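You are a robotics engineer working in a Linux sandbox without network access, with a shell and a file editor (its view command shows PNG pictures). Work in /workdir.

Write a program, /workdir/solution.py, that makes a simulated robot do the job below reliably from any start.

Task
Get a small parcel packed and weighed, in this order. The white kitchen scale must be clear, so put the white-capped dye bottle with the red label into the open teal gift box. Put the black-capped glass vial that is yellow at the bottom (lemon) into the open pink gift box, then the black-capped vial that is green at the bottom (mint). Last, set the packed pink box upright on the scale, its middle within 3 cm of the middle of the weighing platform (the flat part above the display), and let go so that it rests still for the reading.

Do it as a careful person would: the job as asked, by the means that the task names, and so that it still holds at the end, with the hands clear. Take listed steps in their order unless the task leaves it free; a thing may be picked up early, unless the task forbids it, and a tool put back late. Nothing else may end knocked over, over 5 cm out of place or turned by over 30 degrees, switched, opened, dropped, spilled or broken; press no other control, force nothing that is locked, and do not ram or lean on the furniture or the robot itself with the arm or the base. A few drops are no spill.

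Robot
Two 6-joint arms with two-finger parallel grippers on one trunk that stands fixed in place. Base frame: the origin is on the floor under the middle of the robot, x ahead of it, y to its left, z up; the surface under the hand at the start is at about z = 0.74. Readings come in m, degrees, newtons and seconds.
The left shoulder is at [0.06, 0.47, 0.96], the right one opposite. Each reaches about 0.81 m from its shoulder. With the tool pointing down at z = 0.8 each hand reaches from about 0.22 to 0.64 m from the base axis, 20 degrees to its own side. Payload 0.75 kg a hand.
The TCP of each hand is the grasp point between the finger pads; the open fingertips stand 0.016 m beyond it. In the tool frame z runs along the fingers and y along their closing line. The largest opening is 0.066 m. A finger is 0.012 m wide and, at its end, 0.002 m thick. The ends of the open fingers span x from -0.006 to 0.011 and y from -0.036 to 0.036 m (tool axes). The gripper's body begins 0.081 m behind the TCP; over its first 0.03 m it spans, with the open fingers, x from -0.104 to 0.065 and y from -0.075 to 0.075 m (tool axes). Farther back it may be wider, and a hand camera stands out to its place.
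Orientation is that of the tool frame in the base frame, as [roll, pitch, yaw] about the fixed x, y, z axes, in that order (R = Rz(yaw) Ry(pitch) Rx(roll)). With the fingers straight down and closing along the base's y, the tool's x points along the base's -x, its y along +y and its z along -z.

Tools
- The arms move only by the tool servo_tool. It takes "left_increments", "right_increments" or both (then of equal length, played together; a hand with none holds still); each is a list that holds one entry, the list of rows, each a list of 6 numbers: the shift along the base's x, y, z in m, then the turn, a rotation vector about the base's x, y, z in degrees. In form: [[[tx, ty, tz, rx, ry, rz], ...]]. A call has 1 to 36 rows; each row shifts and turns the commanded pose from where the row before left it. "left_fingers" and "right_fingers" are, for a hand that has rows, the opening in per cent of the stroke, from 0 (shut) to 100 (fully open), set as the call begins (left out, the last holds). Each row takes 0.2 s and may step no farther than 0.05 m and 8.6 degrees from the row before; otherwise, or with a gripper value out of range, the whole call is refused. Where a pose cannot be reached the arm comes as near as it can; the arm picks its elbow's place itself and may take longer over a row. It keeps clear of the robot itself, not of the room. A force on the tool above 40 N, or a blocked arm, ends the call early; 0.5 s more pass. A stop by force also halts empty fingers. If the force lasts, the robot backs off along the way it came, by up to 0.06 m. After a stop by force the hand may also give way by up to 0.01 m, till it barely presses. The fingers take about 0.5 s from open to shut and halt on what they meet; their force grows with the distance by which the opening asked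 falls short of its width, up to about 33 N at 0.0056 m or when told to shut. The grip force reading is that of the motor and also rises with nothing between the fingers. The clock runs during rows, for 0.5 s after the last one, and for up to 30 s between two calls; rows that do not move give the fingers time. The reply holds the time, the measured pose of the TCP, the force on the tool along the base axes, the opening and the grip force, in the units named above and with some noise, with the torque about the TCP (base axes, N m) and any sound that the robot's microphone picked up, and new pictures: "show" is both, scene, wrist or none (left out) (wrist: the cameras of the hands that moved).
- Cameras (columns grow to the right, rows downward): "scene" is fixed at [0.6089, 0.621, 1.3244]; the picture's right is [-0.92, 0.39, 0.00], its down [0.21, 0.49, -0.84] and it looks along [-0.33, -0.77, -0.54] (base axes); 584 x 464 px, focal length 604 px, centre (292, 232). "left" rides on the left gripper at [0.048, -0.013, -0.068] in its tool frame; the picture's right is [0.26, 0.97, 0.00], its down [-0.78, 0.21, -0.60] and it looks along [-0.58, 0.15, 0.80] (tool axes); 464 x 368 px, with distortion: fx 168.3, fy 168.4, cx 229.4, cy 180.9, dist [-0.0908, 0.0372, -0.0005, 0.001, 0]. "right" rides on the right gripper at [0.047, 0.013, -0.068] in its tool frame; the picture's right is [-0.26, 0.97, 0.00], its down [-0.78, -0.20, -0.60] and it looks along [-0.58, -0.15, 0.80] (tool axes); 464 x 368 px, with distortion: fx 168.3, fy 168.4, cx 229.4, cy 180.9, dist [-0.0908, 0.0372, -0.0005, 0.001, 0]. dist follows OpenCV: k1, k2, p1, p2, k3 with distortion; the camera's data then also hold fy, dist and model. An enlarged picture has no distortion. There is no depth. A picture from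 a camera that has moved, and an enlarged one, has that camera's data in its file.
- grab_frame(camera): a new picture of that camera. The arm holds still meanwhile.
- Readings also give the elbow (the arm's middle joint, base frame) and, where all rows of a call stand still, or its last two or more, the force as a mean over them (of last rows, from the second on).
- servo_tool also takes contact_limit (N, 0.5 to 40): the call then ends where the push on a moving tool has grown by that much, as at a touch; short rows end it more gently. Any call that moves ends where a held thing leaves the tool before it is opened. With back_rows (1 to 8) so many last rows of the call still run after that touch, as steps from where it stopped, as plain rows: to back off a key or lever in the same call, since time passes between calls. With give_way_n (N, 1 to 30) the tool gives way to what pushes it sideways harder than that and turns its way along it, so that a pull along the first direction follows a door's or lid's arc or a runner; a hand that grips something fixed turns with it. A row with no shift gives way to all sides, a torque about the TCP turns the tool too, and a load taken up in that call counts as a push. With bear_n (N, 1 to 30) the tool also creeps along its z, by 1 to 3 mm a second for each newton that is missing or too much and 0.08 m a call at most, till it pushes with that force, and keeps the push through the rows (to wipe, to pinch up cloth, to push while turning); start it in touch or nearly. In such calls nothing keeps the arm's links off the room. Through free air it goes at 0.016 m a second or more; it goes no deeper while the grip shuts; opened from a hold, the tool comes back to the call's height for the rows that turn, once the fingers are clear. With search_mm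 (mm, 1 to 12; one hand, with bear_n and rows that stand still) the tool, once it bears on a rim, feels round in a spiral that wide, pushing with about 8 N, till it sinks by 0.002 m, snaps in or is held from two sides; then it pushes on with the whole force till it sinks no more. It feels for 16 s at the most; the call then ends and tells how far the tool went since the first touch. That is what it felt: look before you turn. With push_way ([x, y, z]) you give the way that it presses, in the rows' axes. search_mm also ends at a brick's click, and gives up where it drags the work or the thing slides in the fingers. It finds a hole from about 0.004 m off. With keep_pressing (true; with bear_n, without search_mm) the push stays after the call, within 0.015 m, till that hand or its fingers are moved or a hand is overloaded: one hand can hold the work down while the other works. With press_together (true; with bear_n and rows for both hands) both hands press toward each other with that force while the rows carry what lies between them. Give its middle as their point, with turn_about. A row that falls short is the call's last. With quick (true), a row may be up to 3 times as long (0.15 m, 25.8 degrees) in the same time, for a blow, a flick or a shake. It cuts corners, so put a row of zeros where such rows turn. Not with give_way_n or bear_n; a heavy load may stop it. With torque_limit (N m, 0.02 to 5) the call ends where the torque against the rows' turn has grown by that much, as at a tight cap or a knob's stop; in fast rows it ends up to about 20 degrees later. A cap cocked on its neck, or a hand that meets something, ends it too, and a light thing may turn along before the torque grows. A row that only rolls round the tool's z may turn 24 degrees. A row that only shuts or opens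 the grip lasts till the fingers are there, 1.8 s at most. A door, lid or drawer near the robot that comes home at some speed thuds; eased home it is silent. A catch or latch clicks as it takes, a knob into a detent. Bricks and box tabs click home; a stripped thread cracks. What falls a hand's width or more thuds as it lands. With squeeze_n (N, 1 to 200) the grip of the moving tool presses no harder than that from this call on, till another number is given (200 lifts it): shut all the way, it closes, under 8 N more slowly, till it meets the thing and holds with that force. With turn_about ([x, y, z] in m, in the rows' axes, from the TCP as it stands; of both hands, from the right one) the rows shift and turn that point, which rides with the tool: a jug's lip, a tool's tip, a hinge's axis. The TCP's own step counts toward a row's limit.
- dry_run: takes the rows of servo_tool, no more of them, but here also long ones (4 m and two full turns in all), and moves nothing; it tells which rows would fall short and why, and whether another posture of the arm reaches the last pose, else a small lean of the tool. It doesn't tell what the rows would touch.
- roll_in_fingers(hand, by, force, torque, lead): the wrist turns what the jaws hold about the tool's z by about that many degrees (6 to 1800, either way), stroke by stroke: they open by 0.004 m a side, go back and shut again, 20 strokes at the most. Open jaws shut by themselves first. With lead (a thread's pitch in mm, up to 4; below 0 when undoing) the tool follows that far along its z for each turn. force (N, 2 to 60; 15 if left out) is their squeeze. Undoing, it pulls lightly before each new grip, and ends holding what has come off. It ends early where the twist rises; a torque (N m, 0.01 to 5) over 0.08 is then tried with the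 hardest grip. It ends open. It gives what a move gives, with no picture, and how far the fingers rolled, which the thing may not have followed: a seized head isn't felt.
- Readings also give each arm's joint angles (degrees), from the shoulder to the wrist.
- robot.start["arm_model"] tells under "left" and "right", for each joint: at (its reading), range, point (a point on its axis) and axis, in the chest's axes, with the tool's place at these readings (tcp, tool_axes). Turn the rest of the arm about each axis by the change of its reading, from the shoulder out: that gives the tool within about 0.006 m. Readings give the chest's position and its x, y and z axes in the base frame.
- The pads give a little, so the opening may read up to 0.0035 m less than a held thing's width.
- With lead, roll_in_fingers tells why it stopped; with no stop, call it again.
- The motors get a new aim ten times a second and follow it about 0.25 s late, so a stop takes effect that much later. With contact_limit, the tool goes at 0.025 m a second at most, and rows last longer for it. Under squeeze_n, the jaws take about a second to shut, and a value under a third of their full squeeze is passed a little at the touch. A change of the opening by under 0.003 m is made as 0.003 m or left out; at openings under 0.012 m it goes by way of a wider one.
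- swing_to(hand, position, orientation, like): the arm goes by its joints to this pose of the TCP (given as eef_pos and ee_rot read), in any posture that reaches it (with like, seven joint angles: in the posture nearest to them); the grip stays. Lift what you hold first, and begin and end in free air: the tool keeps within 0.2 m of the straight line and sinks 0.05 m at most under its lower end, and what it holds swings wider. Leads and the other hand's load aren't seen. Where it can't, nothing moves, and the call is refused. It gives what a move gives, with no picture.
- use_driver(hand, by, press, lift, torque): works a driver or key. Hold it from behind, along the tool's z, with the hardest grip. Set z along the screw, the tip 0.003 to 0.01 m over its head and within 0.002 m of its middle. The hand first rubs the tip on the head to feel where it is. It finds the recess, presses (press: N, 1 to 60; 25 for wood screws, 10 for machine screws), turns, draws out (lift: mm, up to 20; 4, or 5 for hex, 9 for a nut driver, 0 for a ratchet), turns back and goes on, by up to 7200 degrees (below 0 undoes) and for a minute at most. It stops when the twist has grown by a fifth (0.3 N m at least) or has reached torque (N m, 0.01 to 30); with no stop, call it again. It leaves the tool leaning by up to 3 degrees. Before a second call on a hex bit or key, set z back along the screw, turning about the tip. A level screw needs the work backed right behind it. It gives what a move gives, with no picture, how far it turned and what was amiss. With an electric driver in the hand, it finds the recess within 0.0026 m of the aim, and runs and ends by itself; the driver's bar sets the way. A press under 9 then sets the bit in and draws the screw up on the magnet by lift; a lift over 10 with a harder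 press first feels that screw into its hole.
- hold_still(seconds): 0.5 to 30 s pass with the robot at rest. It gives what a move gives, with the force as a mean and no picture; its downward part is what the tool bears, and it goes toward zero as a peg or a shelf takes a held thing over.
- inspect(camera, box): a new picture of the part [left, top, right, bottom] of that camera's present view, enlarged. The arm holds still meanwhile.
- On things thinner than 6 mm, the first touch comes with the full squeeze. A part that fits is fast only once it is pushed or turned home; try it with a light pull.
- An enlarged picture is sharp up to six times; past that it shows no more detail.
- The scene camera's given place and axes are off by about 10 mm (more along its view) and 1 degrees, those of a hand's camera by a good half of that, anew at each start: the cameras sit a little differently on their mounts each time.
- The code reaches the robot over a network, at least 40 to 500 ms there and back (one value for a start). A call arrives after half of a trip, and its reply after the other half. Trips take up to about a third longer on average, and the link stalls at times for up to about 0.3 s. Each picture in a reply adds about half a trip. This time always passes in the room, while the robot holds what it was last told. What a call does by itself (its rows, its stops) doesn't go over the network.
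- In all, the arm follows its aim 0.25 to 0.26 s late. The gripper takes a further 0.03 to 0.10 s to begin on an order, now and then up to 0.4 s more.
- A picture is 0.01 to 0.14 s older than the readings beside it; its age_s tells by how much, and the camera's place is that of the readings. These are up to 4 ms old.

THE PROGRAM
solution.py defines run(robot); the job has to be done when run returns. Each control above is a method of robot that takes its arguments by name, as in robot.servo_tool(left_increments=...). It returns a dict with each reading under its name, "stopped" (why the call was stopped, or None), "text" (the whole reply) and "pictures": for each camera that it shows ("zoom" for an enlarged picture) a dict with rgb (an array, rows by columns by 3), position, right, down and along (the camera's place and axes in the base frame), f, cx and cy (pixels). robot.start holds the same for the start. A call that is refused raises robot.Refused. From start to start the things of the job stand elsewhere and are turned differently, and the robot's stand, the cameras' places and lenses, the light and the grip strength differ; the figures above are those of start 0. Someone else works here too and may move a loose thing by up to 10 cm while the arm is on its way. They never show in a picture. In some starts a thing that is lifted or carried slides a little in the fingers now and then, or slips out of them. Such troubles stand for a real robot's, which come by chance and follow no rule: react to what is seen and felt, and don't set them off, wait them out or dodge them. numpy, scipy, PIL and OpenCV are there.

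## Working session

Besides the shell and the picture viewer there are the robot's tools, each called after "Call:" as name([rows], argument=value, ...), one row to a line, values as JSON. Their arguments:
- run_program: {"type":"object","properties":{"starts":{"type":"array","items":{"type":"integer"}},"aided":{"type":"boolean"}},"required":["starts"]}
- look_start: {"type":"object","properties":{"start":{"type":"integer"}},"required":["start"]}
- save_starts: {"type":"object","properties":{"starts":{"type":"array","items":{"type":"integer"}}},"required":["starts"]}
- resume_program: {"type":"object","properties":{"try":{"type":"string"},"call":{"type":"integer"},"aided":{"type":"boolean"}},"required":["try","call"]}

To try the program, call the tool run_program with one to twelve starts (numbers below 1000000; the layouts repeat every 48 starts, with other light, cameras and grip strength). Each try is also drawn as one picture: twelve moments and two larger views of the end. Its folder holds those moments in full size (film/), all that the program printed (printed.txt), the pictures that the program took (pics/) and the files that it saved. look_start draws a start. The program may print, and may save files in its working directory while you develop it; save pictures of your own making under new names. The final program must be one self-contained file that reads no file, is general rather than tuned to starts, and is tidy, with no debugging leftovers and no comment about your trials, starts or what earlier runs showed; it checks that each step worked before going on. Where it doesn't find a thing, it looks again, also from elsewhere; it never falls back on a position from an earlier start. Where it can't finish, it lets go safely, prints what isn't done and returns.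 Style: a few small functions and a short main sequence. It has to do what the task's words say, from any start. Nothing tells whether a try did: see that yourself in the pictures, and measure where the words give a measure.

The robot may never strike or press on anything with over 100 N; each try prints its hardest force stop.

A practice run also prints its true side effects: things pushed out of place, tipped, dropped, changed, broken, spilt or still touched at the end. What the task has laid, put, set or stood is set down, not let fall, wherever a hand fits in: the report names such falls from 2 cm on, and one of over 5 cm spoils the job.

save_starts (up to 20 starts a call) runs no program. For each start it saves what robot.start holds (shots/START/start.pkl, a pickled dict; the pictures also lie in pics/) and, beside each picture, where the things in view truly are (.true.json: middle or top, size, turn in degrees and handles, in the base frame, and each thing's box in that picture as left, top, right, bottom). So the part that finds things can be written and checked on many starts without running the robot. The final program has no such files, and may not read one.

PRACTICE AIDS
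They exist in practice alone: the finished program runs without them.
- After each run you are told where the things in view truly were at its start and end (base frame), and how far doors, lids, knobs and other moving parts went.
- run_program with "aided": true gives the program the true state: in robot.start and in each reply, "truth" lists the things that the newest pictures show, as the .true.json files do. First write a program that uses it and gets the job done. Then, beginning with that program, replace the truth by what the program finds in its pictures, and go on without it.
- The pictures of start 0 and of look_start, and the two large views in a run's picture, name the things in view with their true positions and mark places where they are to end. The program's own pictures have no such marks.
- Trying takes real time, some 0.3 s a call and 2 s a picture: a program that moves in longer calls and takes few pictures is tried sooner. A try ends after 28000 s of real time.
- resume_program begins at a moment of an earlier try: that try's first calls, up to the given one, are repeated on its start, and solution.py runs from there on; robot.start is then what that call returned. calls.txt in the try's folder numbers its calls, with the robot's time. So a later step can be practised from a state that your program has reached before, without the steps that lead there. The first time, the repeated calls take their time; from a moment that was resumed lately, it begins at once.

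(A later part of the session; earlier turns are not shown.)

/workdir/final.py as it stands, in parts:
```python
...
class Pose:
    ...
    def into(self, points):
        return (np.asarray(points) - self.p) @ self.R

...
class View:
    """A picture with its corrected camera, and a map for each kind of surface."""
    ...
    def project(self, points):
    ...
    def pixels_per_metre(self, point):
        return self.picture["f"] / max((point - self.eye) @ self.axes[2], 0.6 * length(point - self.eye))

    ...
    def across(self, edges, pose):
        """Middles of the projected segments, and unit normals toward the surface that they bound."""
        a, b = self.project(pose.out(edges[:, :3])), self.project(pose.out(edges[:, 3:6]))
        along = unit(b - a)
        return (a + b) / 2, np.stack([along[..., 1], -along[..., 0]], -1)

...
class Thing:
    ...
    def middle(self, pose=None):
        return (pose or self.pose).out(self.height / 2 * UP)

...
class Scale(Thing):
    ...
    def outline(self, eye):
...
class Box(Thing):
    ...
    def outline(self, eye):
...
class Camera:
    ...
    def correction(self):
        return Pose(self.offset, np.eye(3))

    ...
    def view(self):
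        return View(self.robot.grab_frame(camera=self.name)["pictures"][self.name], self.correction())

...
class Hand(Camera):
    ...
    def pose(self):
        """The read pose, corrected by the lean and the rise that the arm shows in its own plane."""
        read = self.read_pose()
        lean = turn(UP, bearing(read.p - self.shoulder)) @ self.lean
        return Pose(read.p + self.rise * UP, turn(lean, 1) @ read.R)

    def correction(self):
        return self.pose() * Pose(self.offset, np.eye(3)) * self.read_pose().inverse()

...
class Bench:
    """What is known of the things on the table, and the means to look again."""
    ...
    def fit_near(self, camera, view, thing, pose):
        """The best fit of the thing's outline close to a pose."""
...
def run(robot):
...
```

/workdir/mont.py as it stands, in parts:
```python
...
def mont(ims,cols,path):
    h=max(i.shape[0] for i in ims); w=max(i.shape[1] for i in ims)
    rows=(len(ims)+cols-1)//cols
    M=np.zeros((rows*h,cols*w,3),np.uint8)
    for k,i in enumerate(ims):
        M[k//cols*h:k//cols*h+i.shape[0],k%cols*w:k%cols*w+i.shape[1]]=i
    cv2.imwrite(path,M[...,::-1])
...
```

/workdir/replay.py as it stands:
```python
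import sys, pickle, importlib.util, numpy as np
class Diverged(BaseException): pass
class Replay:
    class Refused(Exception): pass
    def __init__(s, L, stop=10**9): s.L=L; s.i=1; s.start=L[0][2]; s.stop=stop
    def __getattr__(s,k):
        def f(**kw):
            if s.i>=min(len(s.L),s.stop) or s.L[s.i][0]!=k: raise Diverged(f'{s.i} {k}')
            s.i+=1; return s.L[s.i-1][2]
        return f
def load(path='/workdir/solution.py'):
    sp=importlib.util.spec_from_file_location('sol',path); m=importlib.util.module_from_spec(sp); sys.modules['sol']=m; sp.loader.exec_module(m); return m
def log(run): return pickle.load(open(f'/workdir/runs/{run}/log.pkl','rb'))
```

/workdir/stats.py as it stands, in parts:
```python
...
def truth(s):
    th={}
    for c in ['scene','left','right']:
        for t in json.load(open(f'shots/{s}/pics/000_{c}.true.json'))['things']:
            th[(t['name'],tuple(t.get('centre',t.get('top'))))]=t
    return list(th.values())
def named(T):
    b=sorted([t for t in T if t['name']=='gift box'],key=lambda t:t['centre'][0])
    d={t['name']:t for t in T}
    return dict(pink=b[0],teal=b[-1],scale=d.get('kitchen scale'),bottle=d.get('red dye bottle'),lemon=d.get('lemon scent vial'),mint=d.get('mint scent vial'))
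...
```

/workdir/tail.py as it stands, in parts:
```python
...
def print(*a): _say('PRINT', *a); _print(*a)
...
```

View /workdir/v/w.png

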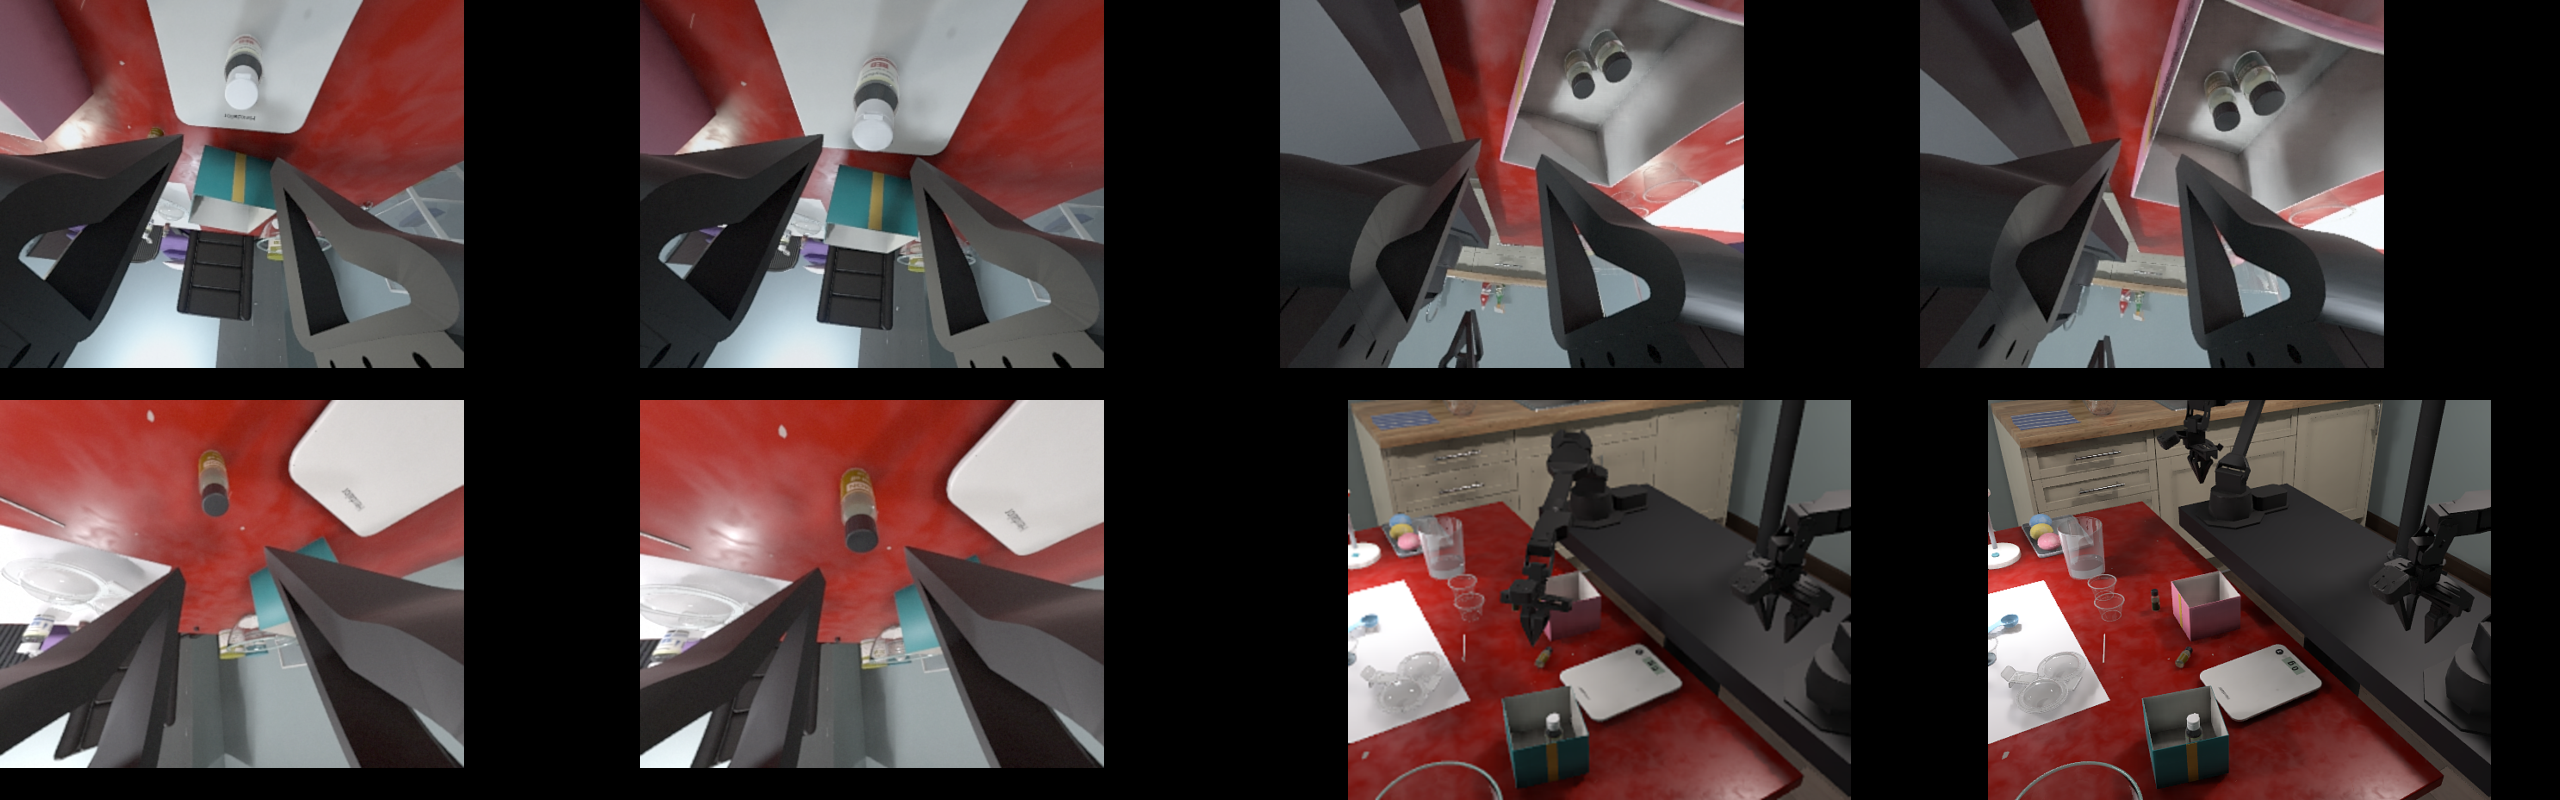

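```bash
cd /workdir && cat > t10.py <<'E'
from replay import *; from mont import mont; import cv2
from stats import truth,named
S=load('/workdir/final.py')
for t in truth(0):
    if any(k in t['name'] for k in('vial','bottle','lid')): print({k:v for k,v in t.items() if k not in('box',)})
class R0:
    def __init__(s,st): s.start=st
def show(view,th,pose,k=3,half=.06):
    e=th.outline(pose.into(view.eye)); c=view.project(th.middle(pose)); h=int(half*view.pixels_per_metre(th.middle(pose))); k=210/h
    M=np.array([[k,0,210-k*c[0]],[0,k,210-k*c[1]]]); im=cv2.warpAffine((255*(view.picture['rgb']/255)**.6).astype(np.uint8),M,(420,420),flags=cv2.INTER_CUBIC)
    uv,n=view.across(e,pose)
    for u in uv: cv2.circle(im,tuple(np.round(M@[*u,1]).astype(int)),1,(0,255,0),-1)
    return im
ims=[]
for run in('005_start1','005_start9','005_start27'):
  L=pickle.load(open(f'runs/{run}/log.pkl','rb')); b=S.Bench(R0(L[0][1])); N=named(truth(int(run.split('start')[1]))); k=0
  for i,(t,r) in enumerate(L):
    if t=='zoom':
        h,q=L[i-1]; hand=b.hands[h=='right']; hand.reading=q; name=['bottle','lemon','mint'][k//2]; k+=1; th=getattr(b,name)
        P=S.Pose(np.r_[N[name]['centre'][:2],N[name]['foot_top_z'][0]],np.eye(3)); b.scale.pose=S.Pose(np.r_[N['scale']['centre'][:2],.74],np.eye(3))
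        v=S.View(r['pictures']['zoom'],hand.correction()); f=b.fit_near(hand,v,th,P)
        if k in(2,4): ims.append(show(v,th,f.pose,half=.045))
mont(ims,3,'v/w.png')
E
python3 t10.py
```

```text
{'name': 'red dye bottle', 'centre': [0.358, 0.15, 0.792], 'size': [0.031, 0.031, 0.068], 'yaw': -90.0, 'tilt': 0, 'foot_top_z': [0.758, 0.826]}
{'name': 'lemon scent vial', 'centre': [0.48, 0.02, 0.768], 'size': [0.021, 0.021, 0.056], 'yaw': -90.0, 'tilt': 0, 'foot_top_z': [0.74, 0.795]}
{'name': 'mint scent vial', 'centre': [0.42, -0.23, 0.768], 'size': [0.021, 0.021, 0.056], 'yaw': -90.0, 'tilt': 0, 'foot_top_z': [0.74, 0.795]}
{'name': 'vial cap', 'centre': [0.42, -0.23, 0.793], 'size': [0.018, 0.018, 0.012], 'yaw': -90.0, 'tilt': 0, 'foot_top_z': [0.786, 0.799]}
{'name': 'red dye lid', 'centre': [0.358, 0.15, 0.833], 'handles': [[0.345, 0.15, 0.834]], 'moves': 'turns', 'axis': [0.0, 1.0, 0.0], 'pivot': [0.37, 0.15, 0.83], 'now': -0.0, 'shut_open': [0.0, 165.0]}
{'name': 'bottle cap', 'centre': [0.358, 0.15, 0.823], 'size': [0.023, 0.023, 0.014], 'yaw': -90.0, 'tilt': 0, 'foot_top_z': [0.816, 0.83]}
{'name': 'vial cap', 'centre': [0.48, 0.02, 0.793], 'size': [0.018, 0.018, 0.012], 'yaw': -90.0, 'tilt': 0, 'foot_top_z': [0.786, 0.799]}
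```

View /workdir/v/w.png

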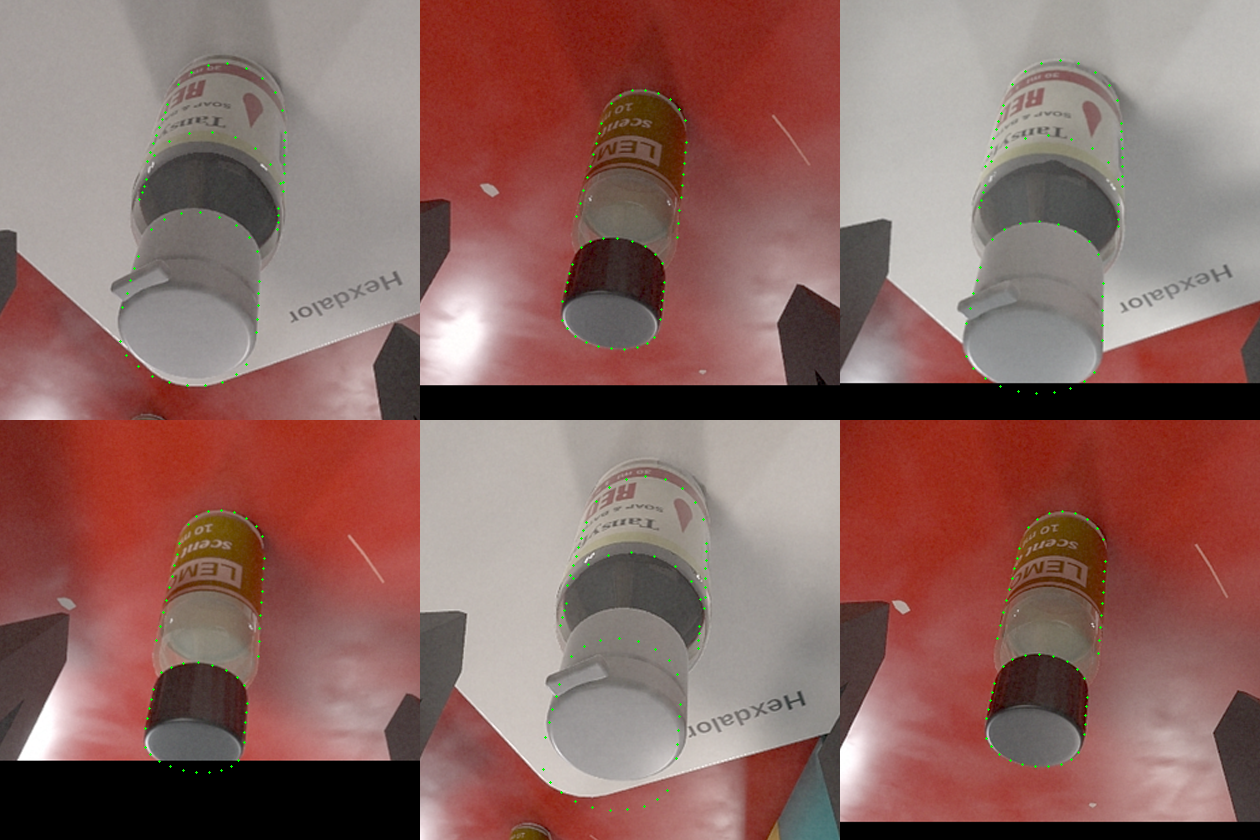

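```bash
cd /workdir && ls && wc -l final.py tail.py && sed -n 1,400p final.py
```

```text
__pycache__
build.sh
final.py
head.py
maps.py
mont.py
ov.py
pics
replay.py
runs
shots
solution.py
start0
stats.py
t1.py
t10.py
t2.py
t3.py
t4.py
t5.py
t6.py
t7.py
t8.py
t9.py
tab.py
tail.py
v
vis.py
  890 final.py
   58 tail.py
  948 total
"""Packs a parcel and sets it on the kitchen scale.

Things are found by fitting their outlines to the edges in a picture. Each of them is then moved in the
same way: plan a grip and a place with room for the hand, close in by eye, carry, set down by touch, check.
"""
from dataclasses import dataclass

import cv2
import numpy as np
from scipy.spatial.transform import Rotation

UP = np.array([0.0, 0.0, 1.0])
TABLE = 0.74
WORK_MIDDLE, WORK_RADIUS = np.array([0.46, 0.0, TABLE]), 0.42
STAND_FRONT, STAND_TOP = 0.18, 0.83
TRAVEL_HEIGHT = 0.94
TRIES = 6

STROKE = 0.066
ARM_LENGTH, HAND_LENGTH = 0.606, 0.2
EASY_STRETCH, FULL_STRETCH = 0.566, 0.58
PAD = np.array([0.003, 0.0, 0.006])
LENS = np.array([0.048, 0.0, -0.068])
# A finger's cross-sections in the tool frame: z, lowest x, highest x, thickness.
FINGER = np.array([[16, -2, 8, 3], [-20, -16, 16, 18], [-32, -21, 18, 21], [-46, -28, 27, 23], [-68, -24, 20, 23]]) / 1000
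# Opposite corners of the rail, the top plate, the camera and the housing.
HAND_BLOCKS = np.array([[[-25, -75, -70], [15, 75, -70]], [[-35, -50, -92], [30, 50, -92]],
                        [[39, -25, -90], [62, 25, -70]], [[-102, -21, -95], [-62, 21, -95]]]) / 1000

PINK, TEAL, PALE, WHITE, DARK, GLASS, ANY = range(7)


class Setback(Exception):
    """Something went wrong that a new try may put right."""


class Impasse(Exception):
    """The job can't go on."""


# ---------------------------------------------------------------- geometry

def turn(axis, degrees):
    return Rotation.from_rotvec(np.multiply(axis, degrees), degrees=True).as_matrix()


def twist(start, end):
    """The rotation vector, in degrees, that turns one orientation into another."""
    return Rotation.from_matrix(end @ start.T).as_rotvec(degrees=True)


def length(v):
    return np.linalg.norm(v, axis=-1)


def unit(v):
    return v / (length(v)[..., None] + 1e-12)


def level(v):
    return v * [1.0, 1.0, 0.0]


def bearing(v):
    return np.degrees(np.arctan2(v[..., 1], v[..., 0]))


def ramp(v, zero, one):
    return np.clip((v - zero) / (one - zero), 0, 1)


def grid(low, high, step):
    ticks = [np.linspace(a, b, int(np.ceil(abs(b - a) / step - 1e-6)) + 1) for a, b in zip(low, high)]
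    return np.stack(np.meshgrid(*ticks), -1).reshape(-1, 3)


def ring(radius, height, angles):
    angles = np.asarray(angles, float)
    return np.c_[radius * np.cos(angles), radius * np.sin(angles), np.full(len(angles), height)]


def tool_axes(heading, tilt):
    """Fingers down with a level closing line, leaning by tilt toward the heading."""
    return turn(UP, heading) @ turn([0, -1, 0], tilt) @ np.diag([-1.0, 1.0, -1.0])


@dataclass
class Pose:
    p: np.ndarray
    R: np.ndarray

    def out(self, points):
        return np.asarray(points) @ self.R.T + self.p

    def into(self, points):
        return (np.asarray(points) - self.p) @ self.R

    def __mul__(self, other):
        return Pose(self.out(other.p), self.R @ other.R)

    def inverse(self):
        return Pose(-self.p @ self.R, self.R.T)

    def shifted(self, by):
        return Pose(self.p + by, self.R)


# ---------------------------------------------------------------- pictures

class View:
    """A picture with its corrected camera, and a map for each kind of surface."""

    def __init__(self, picture, correction):
        self.picture = picture
        self.eye = correction.out(picture["position"])
        self.axes = np.array([picture["right"], picture["down"], picture["along"]]) @ correction.R.T
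        self.rgb = cv2.GaussianBlur(picture["rgb"].astype(np.float32), (0, 0), 0.8) + 6
        r, g, b = np.moveaxis(self.rgb, 2, 0)
        warm, blue, light = np.log(r / g), np.log(b / g), np.maximum(r, g)
        pink = ramp(warm, .2, .35) * ramp(warm, 1.2, .9) * ramp(blue + .08 * warm, .06, .14) * ramp(light, 30, 45)
        teal = ramp(warm, -.2, -.45) * ramp(abs(blue), .4, .25)
        grey = ramp(np.hypot(warm, blue), .5, .25)
        self.tone = np.sqrt(self.rgb)
        self.maps = np.stack([pink - teal, teal - pink, grey * ramp(light, 25, 45), grey * ramp(light, 60, 100),
                              -1.5 * np.log(light), -1.5 * np.log(np.maximum(r - .8 * g, 0) + 12), np.log(g)], -1)
        self.clear = np.zeros(r.shape, np.uint8)
        self.uncover()

    def uncover(self):
        self.clear[2:-2, 2:-2] = 1

    def cover(self, points):
        """Marks what lies behind the hull of these points as hidden."""
        points = points[unit(points - self.eye) @ self.axes[2] > 0.35]
        if len(points) > 2:
            hull = cv2.convexHull(self.project(points).astype(np.int32))
            cv2.fillConvexPoly(self.clear, hull, 0)
            cv2.polylines(self.clear, [hull], True, 0, 5)

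    def project(self, points):
        c = self.picture
        q = (np.asarray(points) - self.eye) @ self.axes.T
        x, y = np.moveaxis(np.clip(q[..., :2] / np.maximum(q[..., 2:], 1e-4), -4, 4), -1, 0)
        if "dist" in c:
            k1, k2, p1, p2, _ = c["dist"]
            rr = x * x + y * y
            k = 1 + rr * (k1 + rr * k2)
            x, y = x * k + 2 * p1 * x * y + p2 * (rr + 2 * x * x), y * k + p1 * (rr + 2 * y * y) + 2 * p2 * x * y
        return np.stack([c["cx"] + c["f"] * x, c["cy"] + c.get("fy", c["f"]) * y], -1) - 0.5

    def pixels_per_metre(self, point):
        return self.picture["f"] / max((point - self.eye) @ self.axes[2], 0.6 * length(point - self.eye))

    def index(self, uv):
        h, w = self.clear.shape
        return np.clip(uv[..., 1] + .5, 0, h - 1).astype(int), np.clip(uv[..., 0] + .5, 0, w - 1).astype(int)

    def colour(self, points):
        """The median red, green and blue of those points that can be seen, or None."""
        at = self.index(self.project(points))
        seen = self.clear[at] > 0
        return np.median(self.rgb[at][seen], 0) if seen.mean() > 0.3 else None

    def across(self, edges, pose):
        """Middles of the projected segments, and unit normals toward the surface that they bound."""
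        a, b = self.project(pose.out(edges[:, :3])), self.project(pose.out(edges[:, 3:6]))
        along = unit(b - a)
        return (a + b) / 2, np.stack([along[..., 1], -along[..., 0]], -1)

    def contrast(self, uv, step, kind):
        """How much more a surface shows just inside than just outside, and whether both places can be seen."""
        inner, outer = self.index(uv + step), self.index(uv - step)
        seen = self.clear[inner] & self.clear[outer]
        more = np.clip(self.maps[inner + (kind,)] - self.maps[outer + (kind,)], -1, 1) * seen
        return np.where(kind == ANY, abs(more), more), seen


def path(points, kind):
    """Segments along the points; seen from the camera, the surface `kind` lies on their left."""
    return np.c_[points[:-1], points[1:], np.full(len(points) - 1, kind)]


def line(a, b, kind, n):
    return path(np.linspace(a, b, n + 1), kind)


def best_place(view, edges, places, R, margin):
    """The score and the pose of the place at which these edges agree best with the picture."""
    uv, normal = view.across(edges, Pose(places[:, None], R))
    width = max(margin * view.pixels_per_metre(places.mean(0)), 1.5)
    contrast, seen = view.contrast(uv, normal * width, edges[:, 6].astype(int))
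    score = contrast.sum(1) / (0.5 * seen.sum(1) + 0.5 * len(edges))
    return score.max(), Pose(places[score.argmax()], R)


def find_edges(view, edges, pose, reach, width):
    """For each segment: the nearest fitting edge in the picture, its normal, its strength, and whether it's in view."""
    uv, normal = view.across(edges, pose)
    offsets = np.linspace(-reach, reach, 2 * int(2 * reach) + 1)
    probe = uv[:, None] + offsets[:, None] * normal[:, None]
    kind = edges[:, 6:].astype(int)
    fits, seen = view.contrast(probe, normal[:, None] * width, kind)
    fits = np.where(kind == ANY, seen, fits)
    inner, outer = (cv2.remap(view.tone, (probe + side * normal[:, None]).astype(np.float32), None, cv2.INTER_LINEAR)
                    for side in (1, -1))
    sharp = length(inner - outer)
    best = np.arange(len(edges)), (sharp * ramp(fits, 0.1, 0.5) * (1 - 0.5 * (offsets / reach) ** 2)).argmax(1)
    return probe[best], normal, ramp(sharp[best], 0.25, 0.8) * ramp(fits[best], 0.15, 0.5), seen[:, len(offsets) // 2]


@dataclass
class Fit:
    pose: Pose
    match: float
    seen: float
    spread: np.ndarray
    marks: bool | None = None

    @property
    def worth(self):
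        return self.match * np.sqrt(self.seen)


def refine(view, outline, start, slack, reach):
    """Moves a pose till the outline lies on the picture's edges. slack: likely shifts (m) and turns (degrees)."""
    def moved(x):
        return Pose(start.p + x[:3] * slack[:3], turn(x[3:], slack[3:]) @ start.R)

    x, zoom = np.zeros(6), view.pixels_per_metre(start.p)
    for span in np.geomspace(max(reach * zoom, 3.0), 2.5, 6):
        edges = outline(moved(x).into(view.eye))
        target, normal, strength, seen = find_edges(view, edges, moved(x), span, max(0.3 * reach * zoom, 2.0))
        for _ in range(3):
            miss, *nudged = (((target - view.across(edges, moved(x + d))[0]) * normal).sum(1)
                             for d in 1e-3 * np.eye(7, 6, -1))
            slope = (miss - nudged) / 1e-3
            weighted = slope * strength / (1 + (miss / (0.35 * span)) ** 2) ** 2 / (0.6 * span) ** 2
            doubt = np.linalg.inv(weighted @ slope.T + np.eye(6))
            x = x + doubt @ (weighted @ miss - x)
    match = (strength * seen * ramp(abs(miss), 2.0, 1.0)).sum() / max(seen.sum(), 1)
    return Fit(moved(x), match, seen.mean(), np.sqrt(np.diag(doubt)) * slack)


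# ---------------------------------------------------------------- things

class Thing:
    """A thing's frame has its origin in the middle of its foot. pose is where it was last seen."""
    pose = None
    margin, slack = 0.008, np.array([0.012, 0.012, 0.006, 1.5, 1.5, 8])
    look_alikes = (0,)

    def __init__(self, name):
        self.name = name

    def middle(self, pose=None):
        return (pose or self.pose).out(self.height / 2 * UP)

    def stance(self, R):
        """The resting pose nearest to an orientation, from the point on the ground under the thing's middle."""
        return Pose(np.zeros(3), turn(UP, bearing(R[:, 0])))

    def inset(self, points):
        """How far inside the thing's footprint the points lie."""
        beyond = abs(self.pose.into(points)[..., :2]) - self.half
        return -length(np.maximum(beyond, 0)) - np.minimum(beyond.max(-1), 0)

    def distance(self, points):
        above = self.pose.into(points)[..., 2] - self.height
        return np.hypot(self.aside(points), np.maximum(above, 0))

    def aside(self, points):
        return np.maximum(-self.inset(points), 0)


class Scale(Thing):
    """Its x axis points away from the display."""
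    half, height = np.array([0.11, 0.085]), 0.018
    pan, button = np.array([0.018, 0.0, 0.018]), np.array([-0.086, -0.055, 0.0])
    stances = [Pose(np.zeros(3), turn(UP, a)) for a in range(0, 180, 10)]
    look_alikes = (0, 180)

    def outline(self, eye):
        (x, y), z, c = self.half, self.height, 0.015
        sides = [([x, c - y], [x, y - c]), ([x - c, y], [c - x, y]), ([-x, y - c], [-x, c - y]), ([c - x, -y], [x - c, -y])]
        facing = np.array([eye[0] - x, eye[1] - y, -eye[0] - x, -eye[1] - y]) > 0
        rim = [line([*a, z - 0.005 * near], [*b, z - 0.005 * near], WHITE, 14) for (a, b), near in zip(sides, facing)]
        button = path(ring(0.009, z, np.linspace(0, 2 * np.pi, 11)) + self.button, DARK)
        display = [line([-0.074, -0.027, z], [-0.074, 0.027, z], DARK, 5), line([-0.097, 0.027, z], [-0.097, -0.027, z], DARK, 5)]
        return np.vstack(rim + display + [button])

    def shows(self, view, pose):
        """Whether the button and the display are dark on a white top; None if they can't be seen."""
        angles = np.arange(12) * np.pi / 6
        parts = [ring(0.005, 0, angles) + self.button, ring(0.014, 0, angles) + self.button,
                 grid([-0.092, -0.022, 0], [-0.079, 0.022, 0], 0.005), grid([-0.092, 0.04, 0], [-0.079, 0.07, 0], 0.005)]
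        colours = [view.colour(pose.out(part + self.height * UP)) for part in parts]
        if all(c is not None for c in colours):
            button, by_button, display, by_display = colours
            return button[1] < 0.75 * by_button[1] and display[0] < 0.92 * by_display[0] < 1.4 * by_display[1]

    def spots(self):
        return self.pose.out([self.pan]), 0.0

    def bears(self, box):
        """Whether the box stands upright on the middle of the platform."""
        miss = box.pose.p - self.pose.out(self.pan)
        return length(level(miss)) < 0.015 and abs(miss[2]) < 0.012 and box.pose.R[2, 2] > 0.99


class Box(Thing):
    half, height, floor = np.array([0.0655, 0.0655]), 0.097, 0.007
    corners = half[0] * np.array([[1, -1, 0], [1, 1, 0], [-1, 1, 0], [-1, -1, 0]])
    walls = list(zip(corners, np.roll(corners, -1, 0)))
    stances = [Pose(np.zeros(3), turn(UP, a)) for a in range(0, 90, 10)]
    width, opening = 0.002, 0.034

    def __init__(self, name, colour):
        super().__init__(name)
        self.colour = colour

    def outline(self, eye):
        facing = np.array([eye[0], eye[1], -eye[0], -eye[1]]) > self.half[0] + 0.06 * (eye[2] - self.height)
        top, parts = self.height * UP, []
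        for i, (a, b) in enumerate(self.walls):
            parts.append(line(a + top, b + top, PALE, 14))
            if facing[i]:
                parts += [line(b + top, a + top, self.colour, 6), line(a, b, self.colour, 6)]
                if not facing[i - 1]:
                    parts.append(line(a + top, a, self.colour, 6))
                if not facing[(i + 1) % 4]:
                    parts.append(line(b, b + top, self.colour, 6))
        return np.vstack(parts)

    def shows(self, view, pose):
        """Whether the outer walls have the box's colour; None if they can't be seen."""
        eye = pose.into(view.eye)
        points = [a + (b - a) * along + height * UP for a, b in self.walls if unit(eye - a) @ unit(a + b) > 0.12
                  for along in (0.12, 0.22, 0.32, 0.68, 0.78, 0.88) for height in (0.025, 0.05, 0.075)]
        at = view.index(view.project(pose.out(np.reshape(points, (-1, 3)))))
        if view.clear[at].sum() > 7:
            return np.average(view.maps[at + (self.colour,)] > 0.3, weights=view.clear[at]) > 0.4

    def aside(self, points):
        return abs(self.inset(points))

    def surface(self):
        return np.vstack([np.linspace(a, b, 10) + z * UP for a, b in self.walls for z in (0, self.height)])

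    def screens(self, eye, point):
        """The walls whose planes lie between the eye and a point."""
        eye, point = self.pose.into([eye, point])
        return [self.pose.out(grid(a, b + self.height * UP, 0.015)) for a, b in self.walls
                if ((eye - a) @ (a + b)) * ((point - a) @ (a + b)) < 0]

    def grips(self):
        """Points to pinch, in the thing's frame, with the headings that the hand may have there."""
        return [((a + b) / 2 + (self.height - 0.014) * UP, bearing(self.pose.R @ (b - a)) + back)
                for a, b in self.walls for back in (0, 180)]

    def spots(self):
        """Places on the floor, and a cost that keeps them a little off the middle, so that a second thing has room."""
        spots = grid([-0.032, -0.032, self.floor], [0.032, 0.032, self.floor], 0.008)
        return self.pose.out(spots), 0.1 * ((length(level(spots)) - 0.02) / 0.02) ** 2

    def bears(self, thing):
        return self.inset(thing.middle()) > 0.004


class Flask(Thing):
    """A thing that is round about its z axis; it stands, or lies on its side."""
    margin, slack = 0.002, np.array([0.008, 0.008, 0.004, 1.5, 1.5, 1.5])
    stances = [Pose(np.zeros(3), np.eye(3))]

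    def outline(self, eye):
        toward, away = np.arctan2(eye[1], eye[0]), length(level(eye))
        parts = []
        for r, low, high, kind, n in self.sides:
            if away > 1.5 * r:
                a, b = ring(r, 0, toward + np.arccos(r / away) * np.array([1, -1]))
                parts += [line(a + low * UP, a + high * UP, kind, n), line(b + high * UP, b + low * UP, kind, n)]
        for r, h, kind, way, at_end in self.arcs:
            if at_end and (eye[2] - h) * way < 0:
                parts.append(path(ring(r, h, toward + np.pi + np.linspace(-1.5, 1.5, 11) * -way), kind))
            else:
                parts.append(path(ring(r, h, toward + np.linspace(-1.2, 1.2, 9) * way), kind))
        return np.vstack(parts)

    def aside(self, points):
        q = self.pose.into(points)
        return np.hypot(np.maximum(length(level(q)) - self.radius, 0), np.minimum(q[..., 2], 0))

    def surface(self):
        return np.vstack([ring(self.radius, z, np.arange(8) * np.pi / 4) for z in (0, 0.02, 0.04)])

    def band(self, view, pose, radius, low, high):
        """The colour of the side that faces the camera, between two heights."""
        angles = np.radians(bearing(pose.into(view.eye)) + np.linspace(-50, 50, 9))
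        return view.colour(pose.out(np.vstack([ring(radius, z, angles) for z in np.linspace(low, high, 4)])))

    def grips(self):
```

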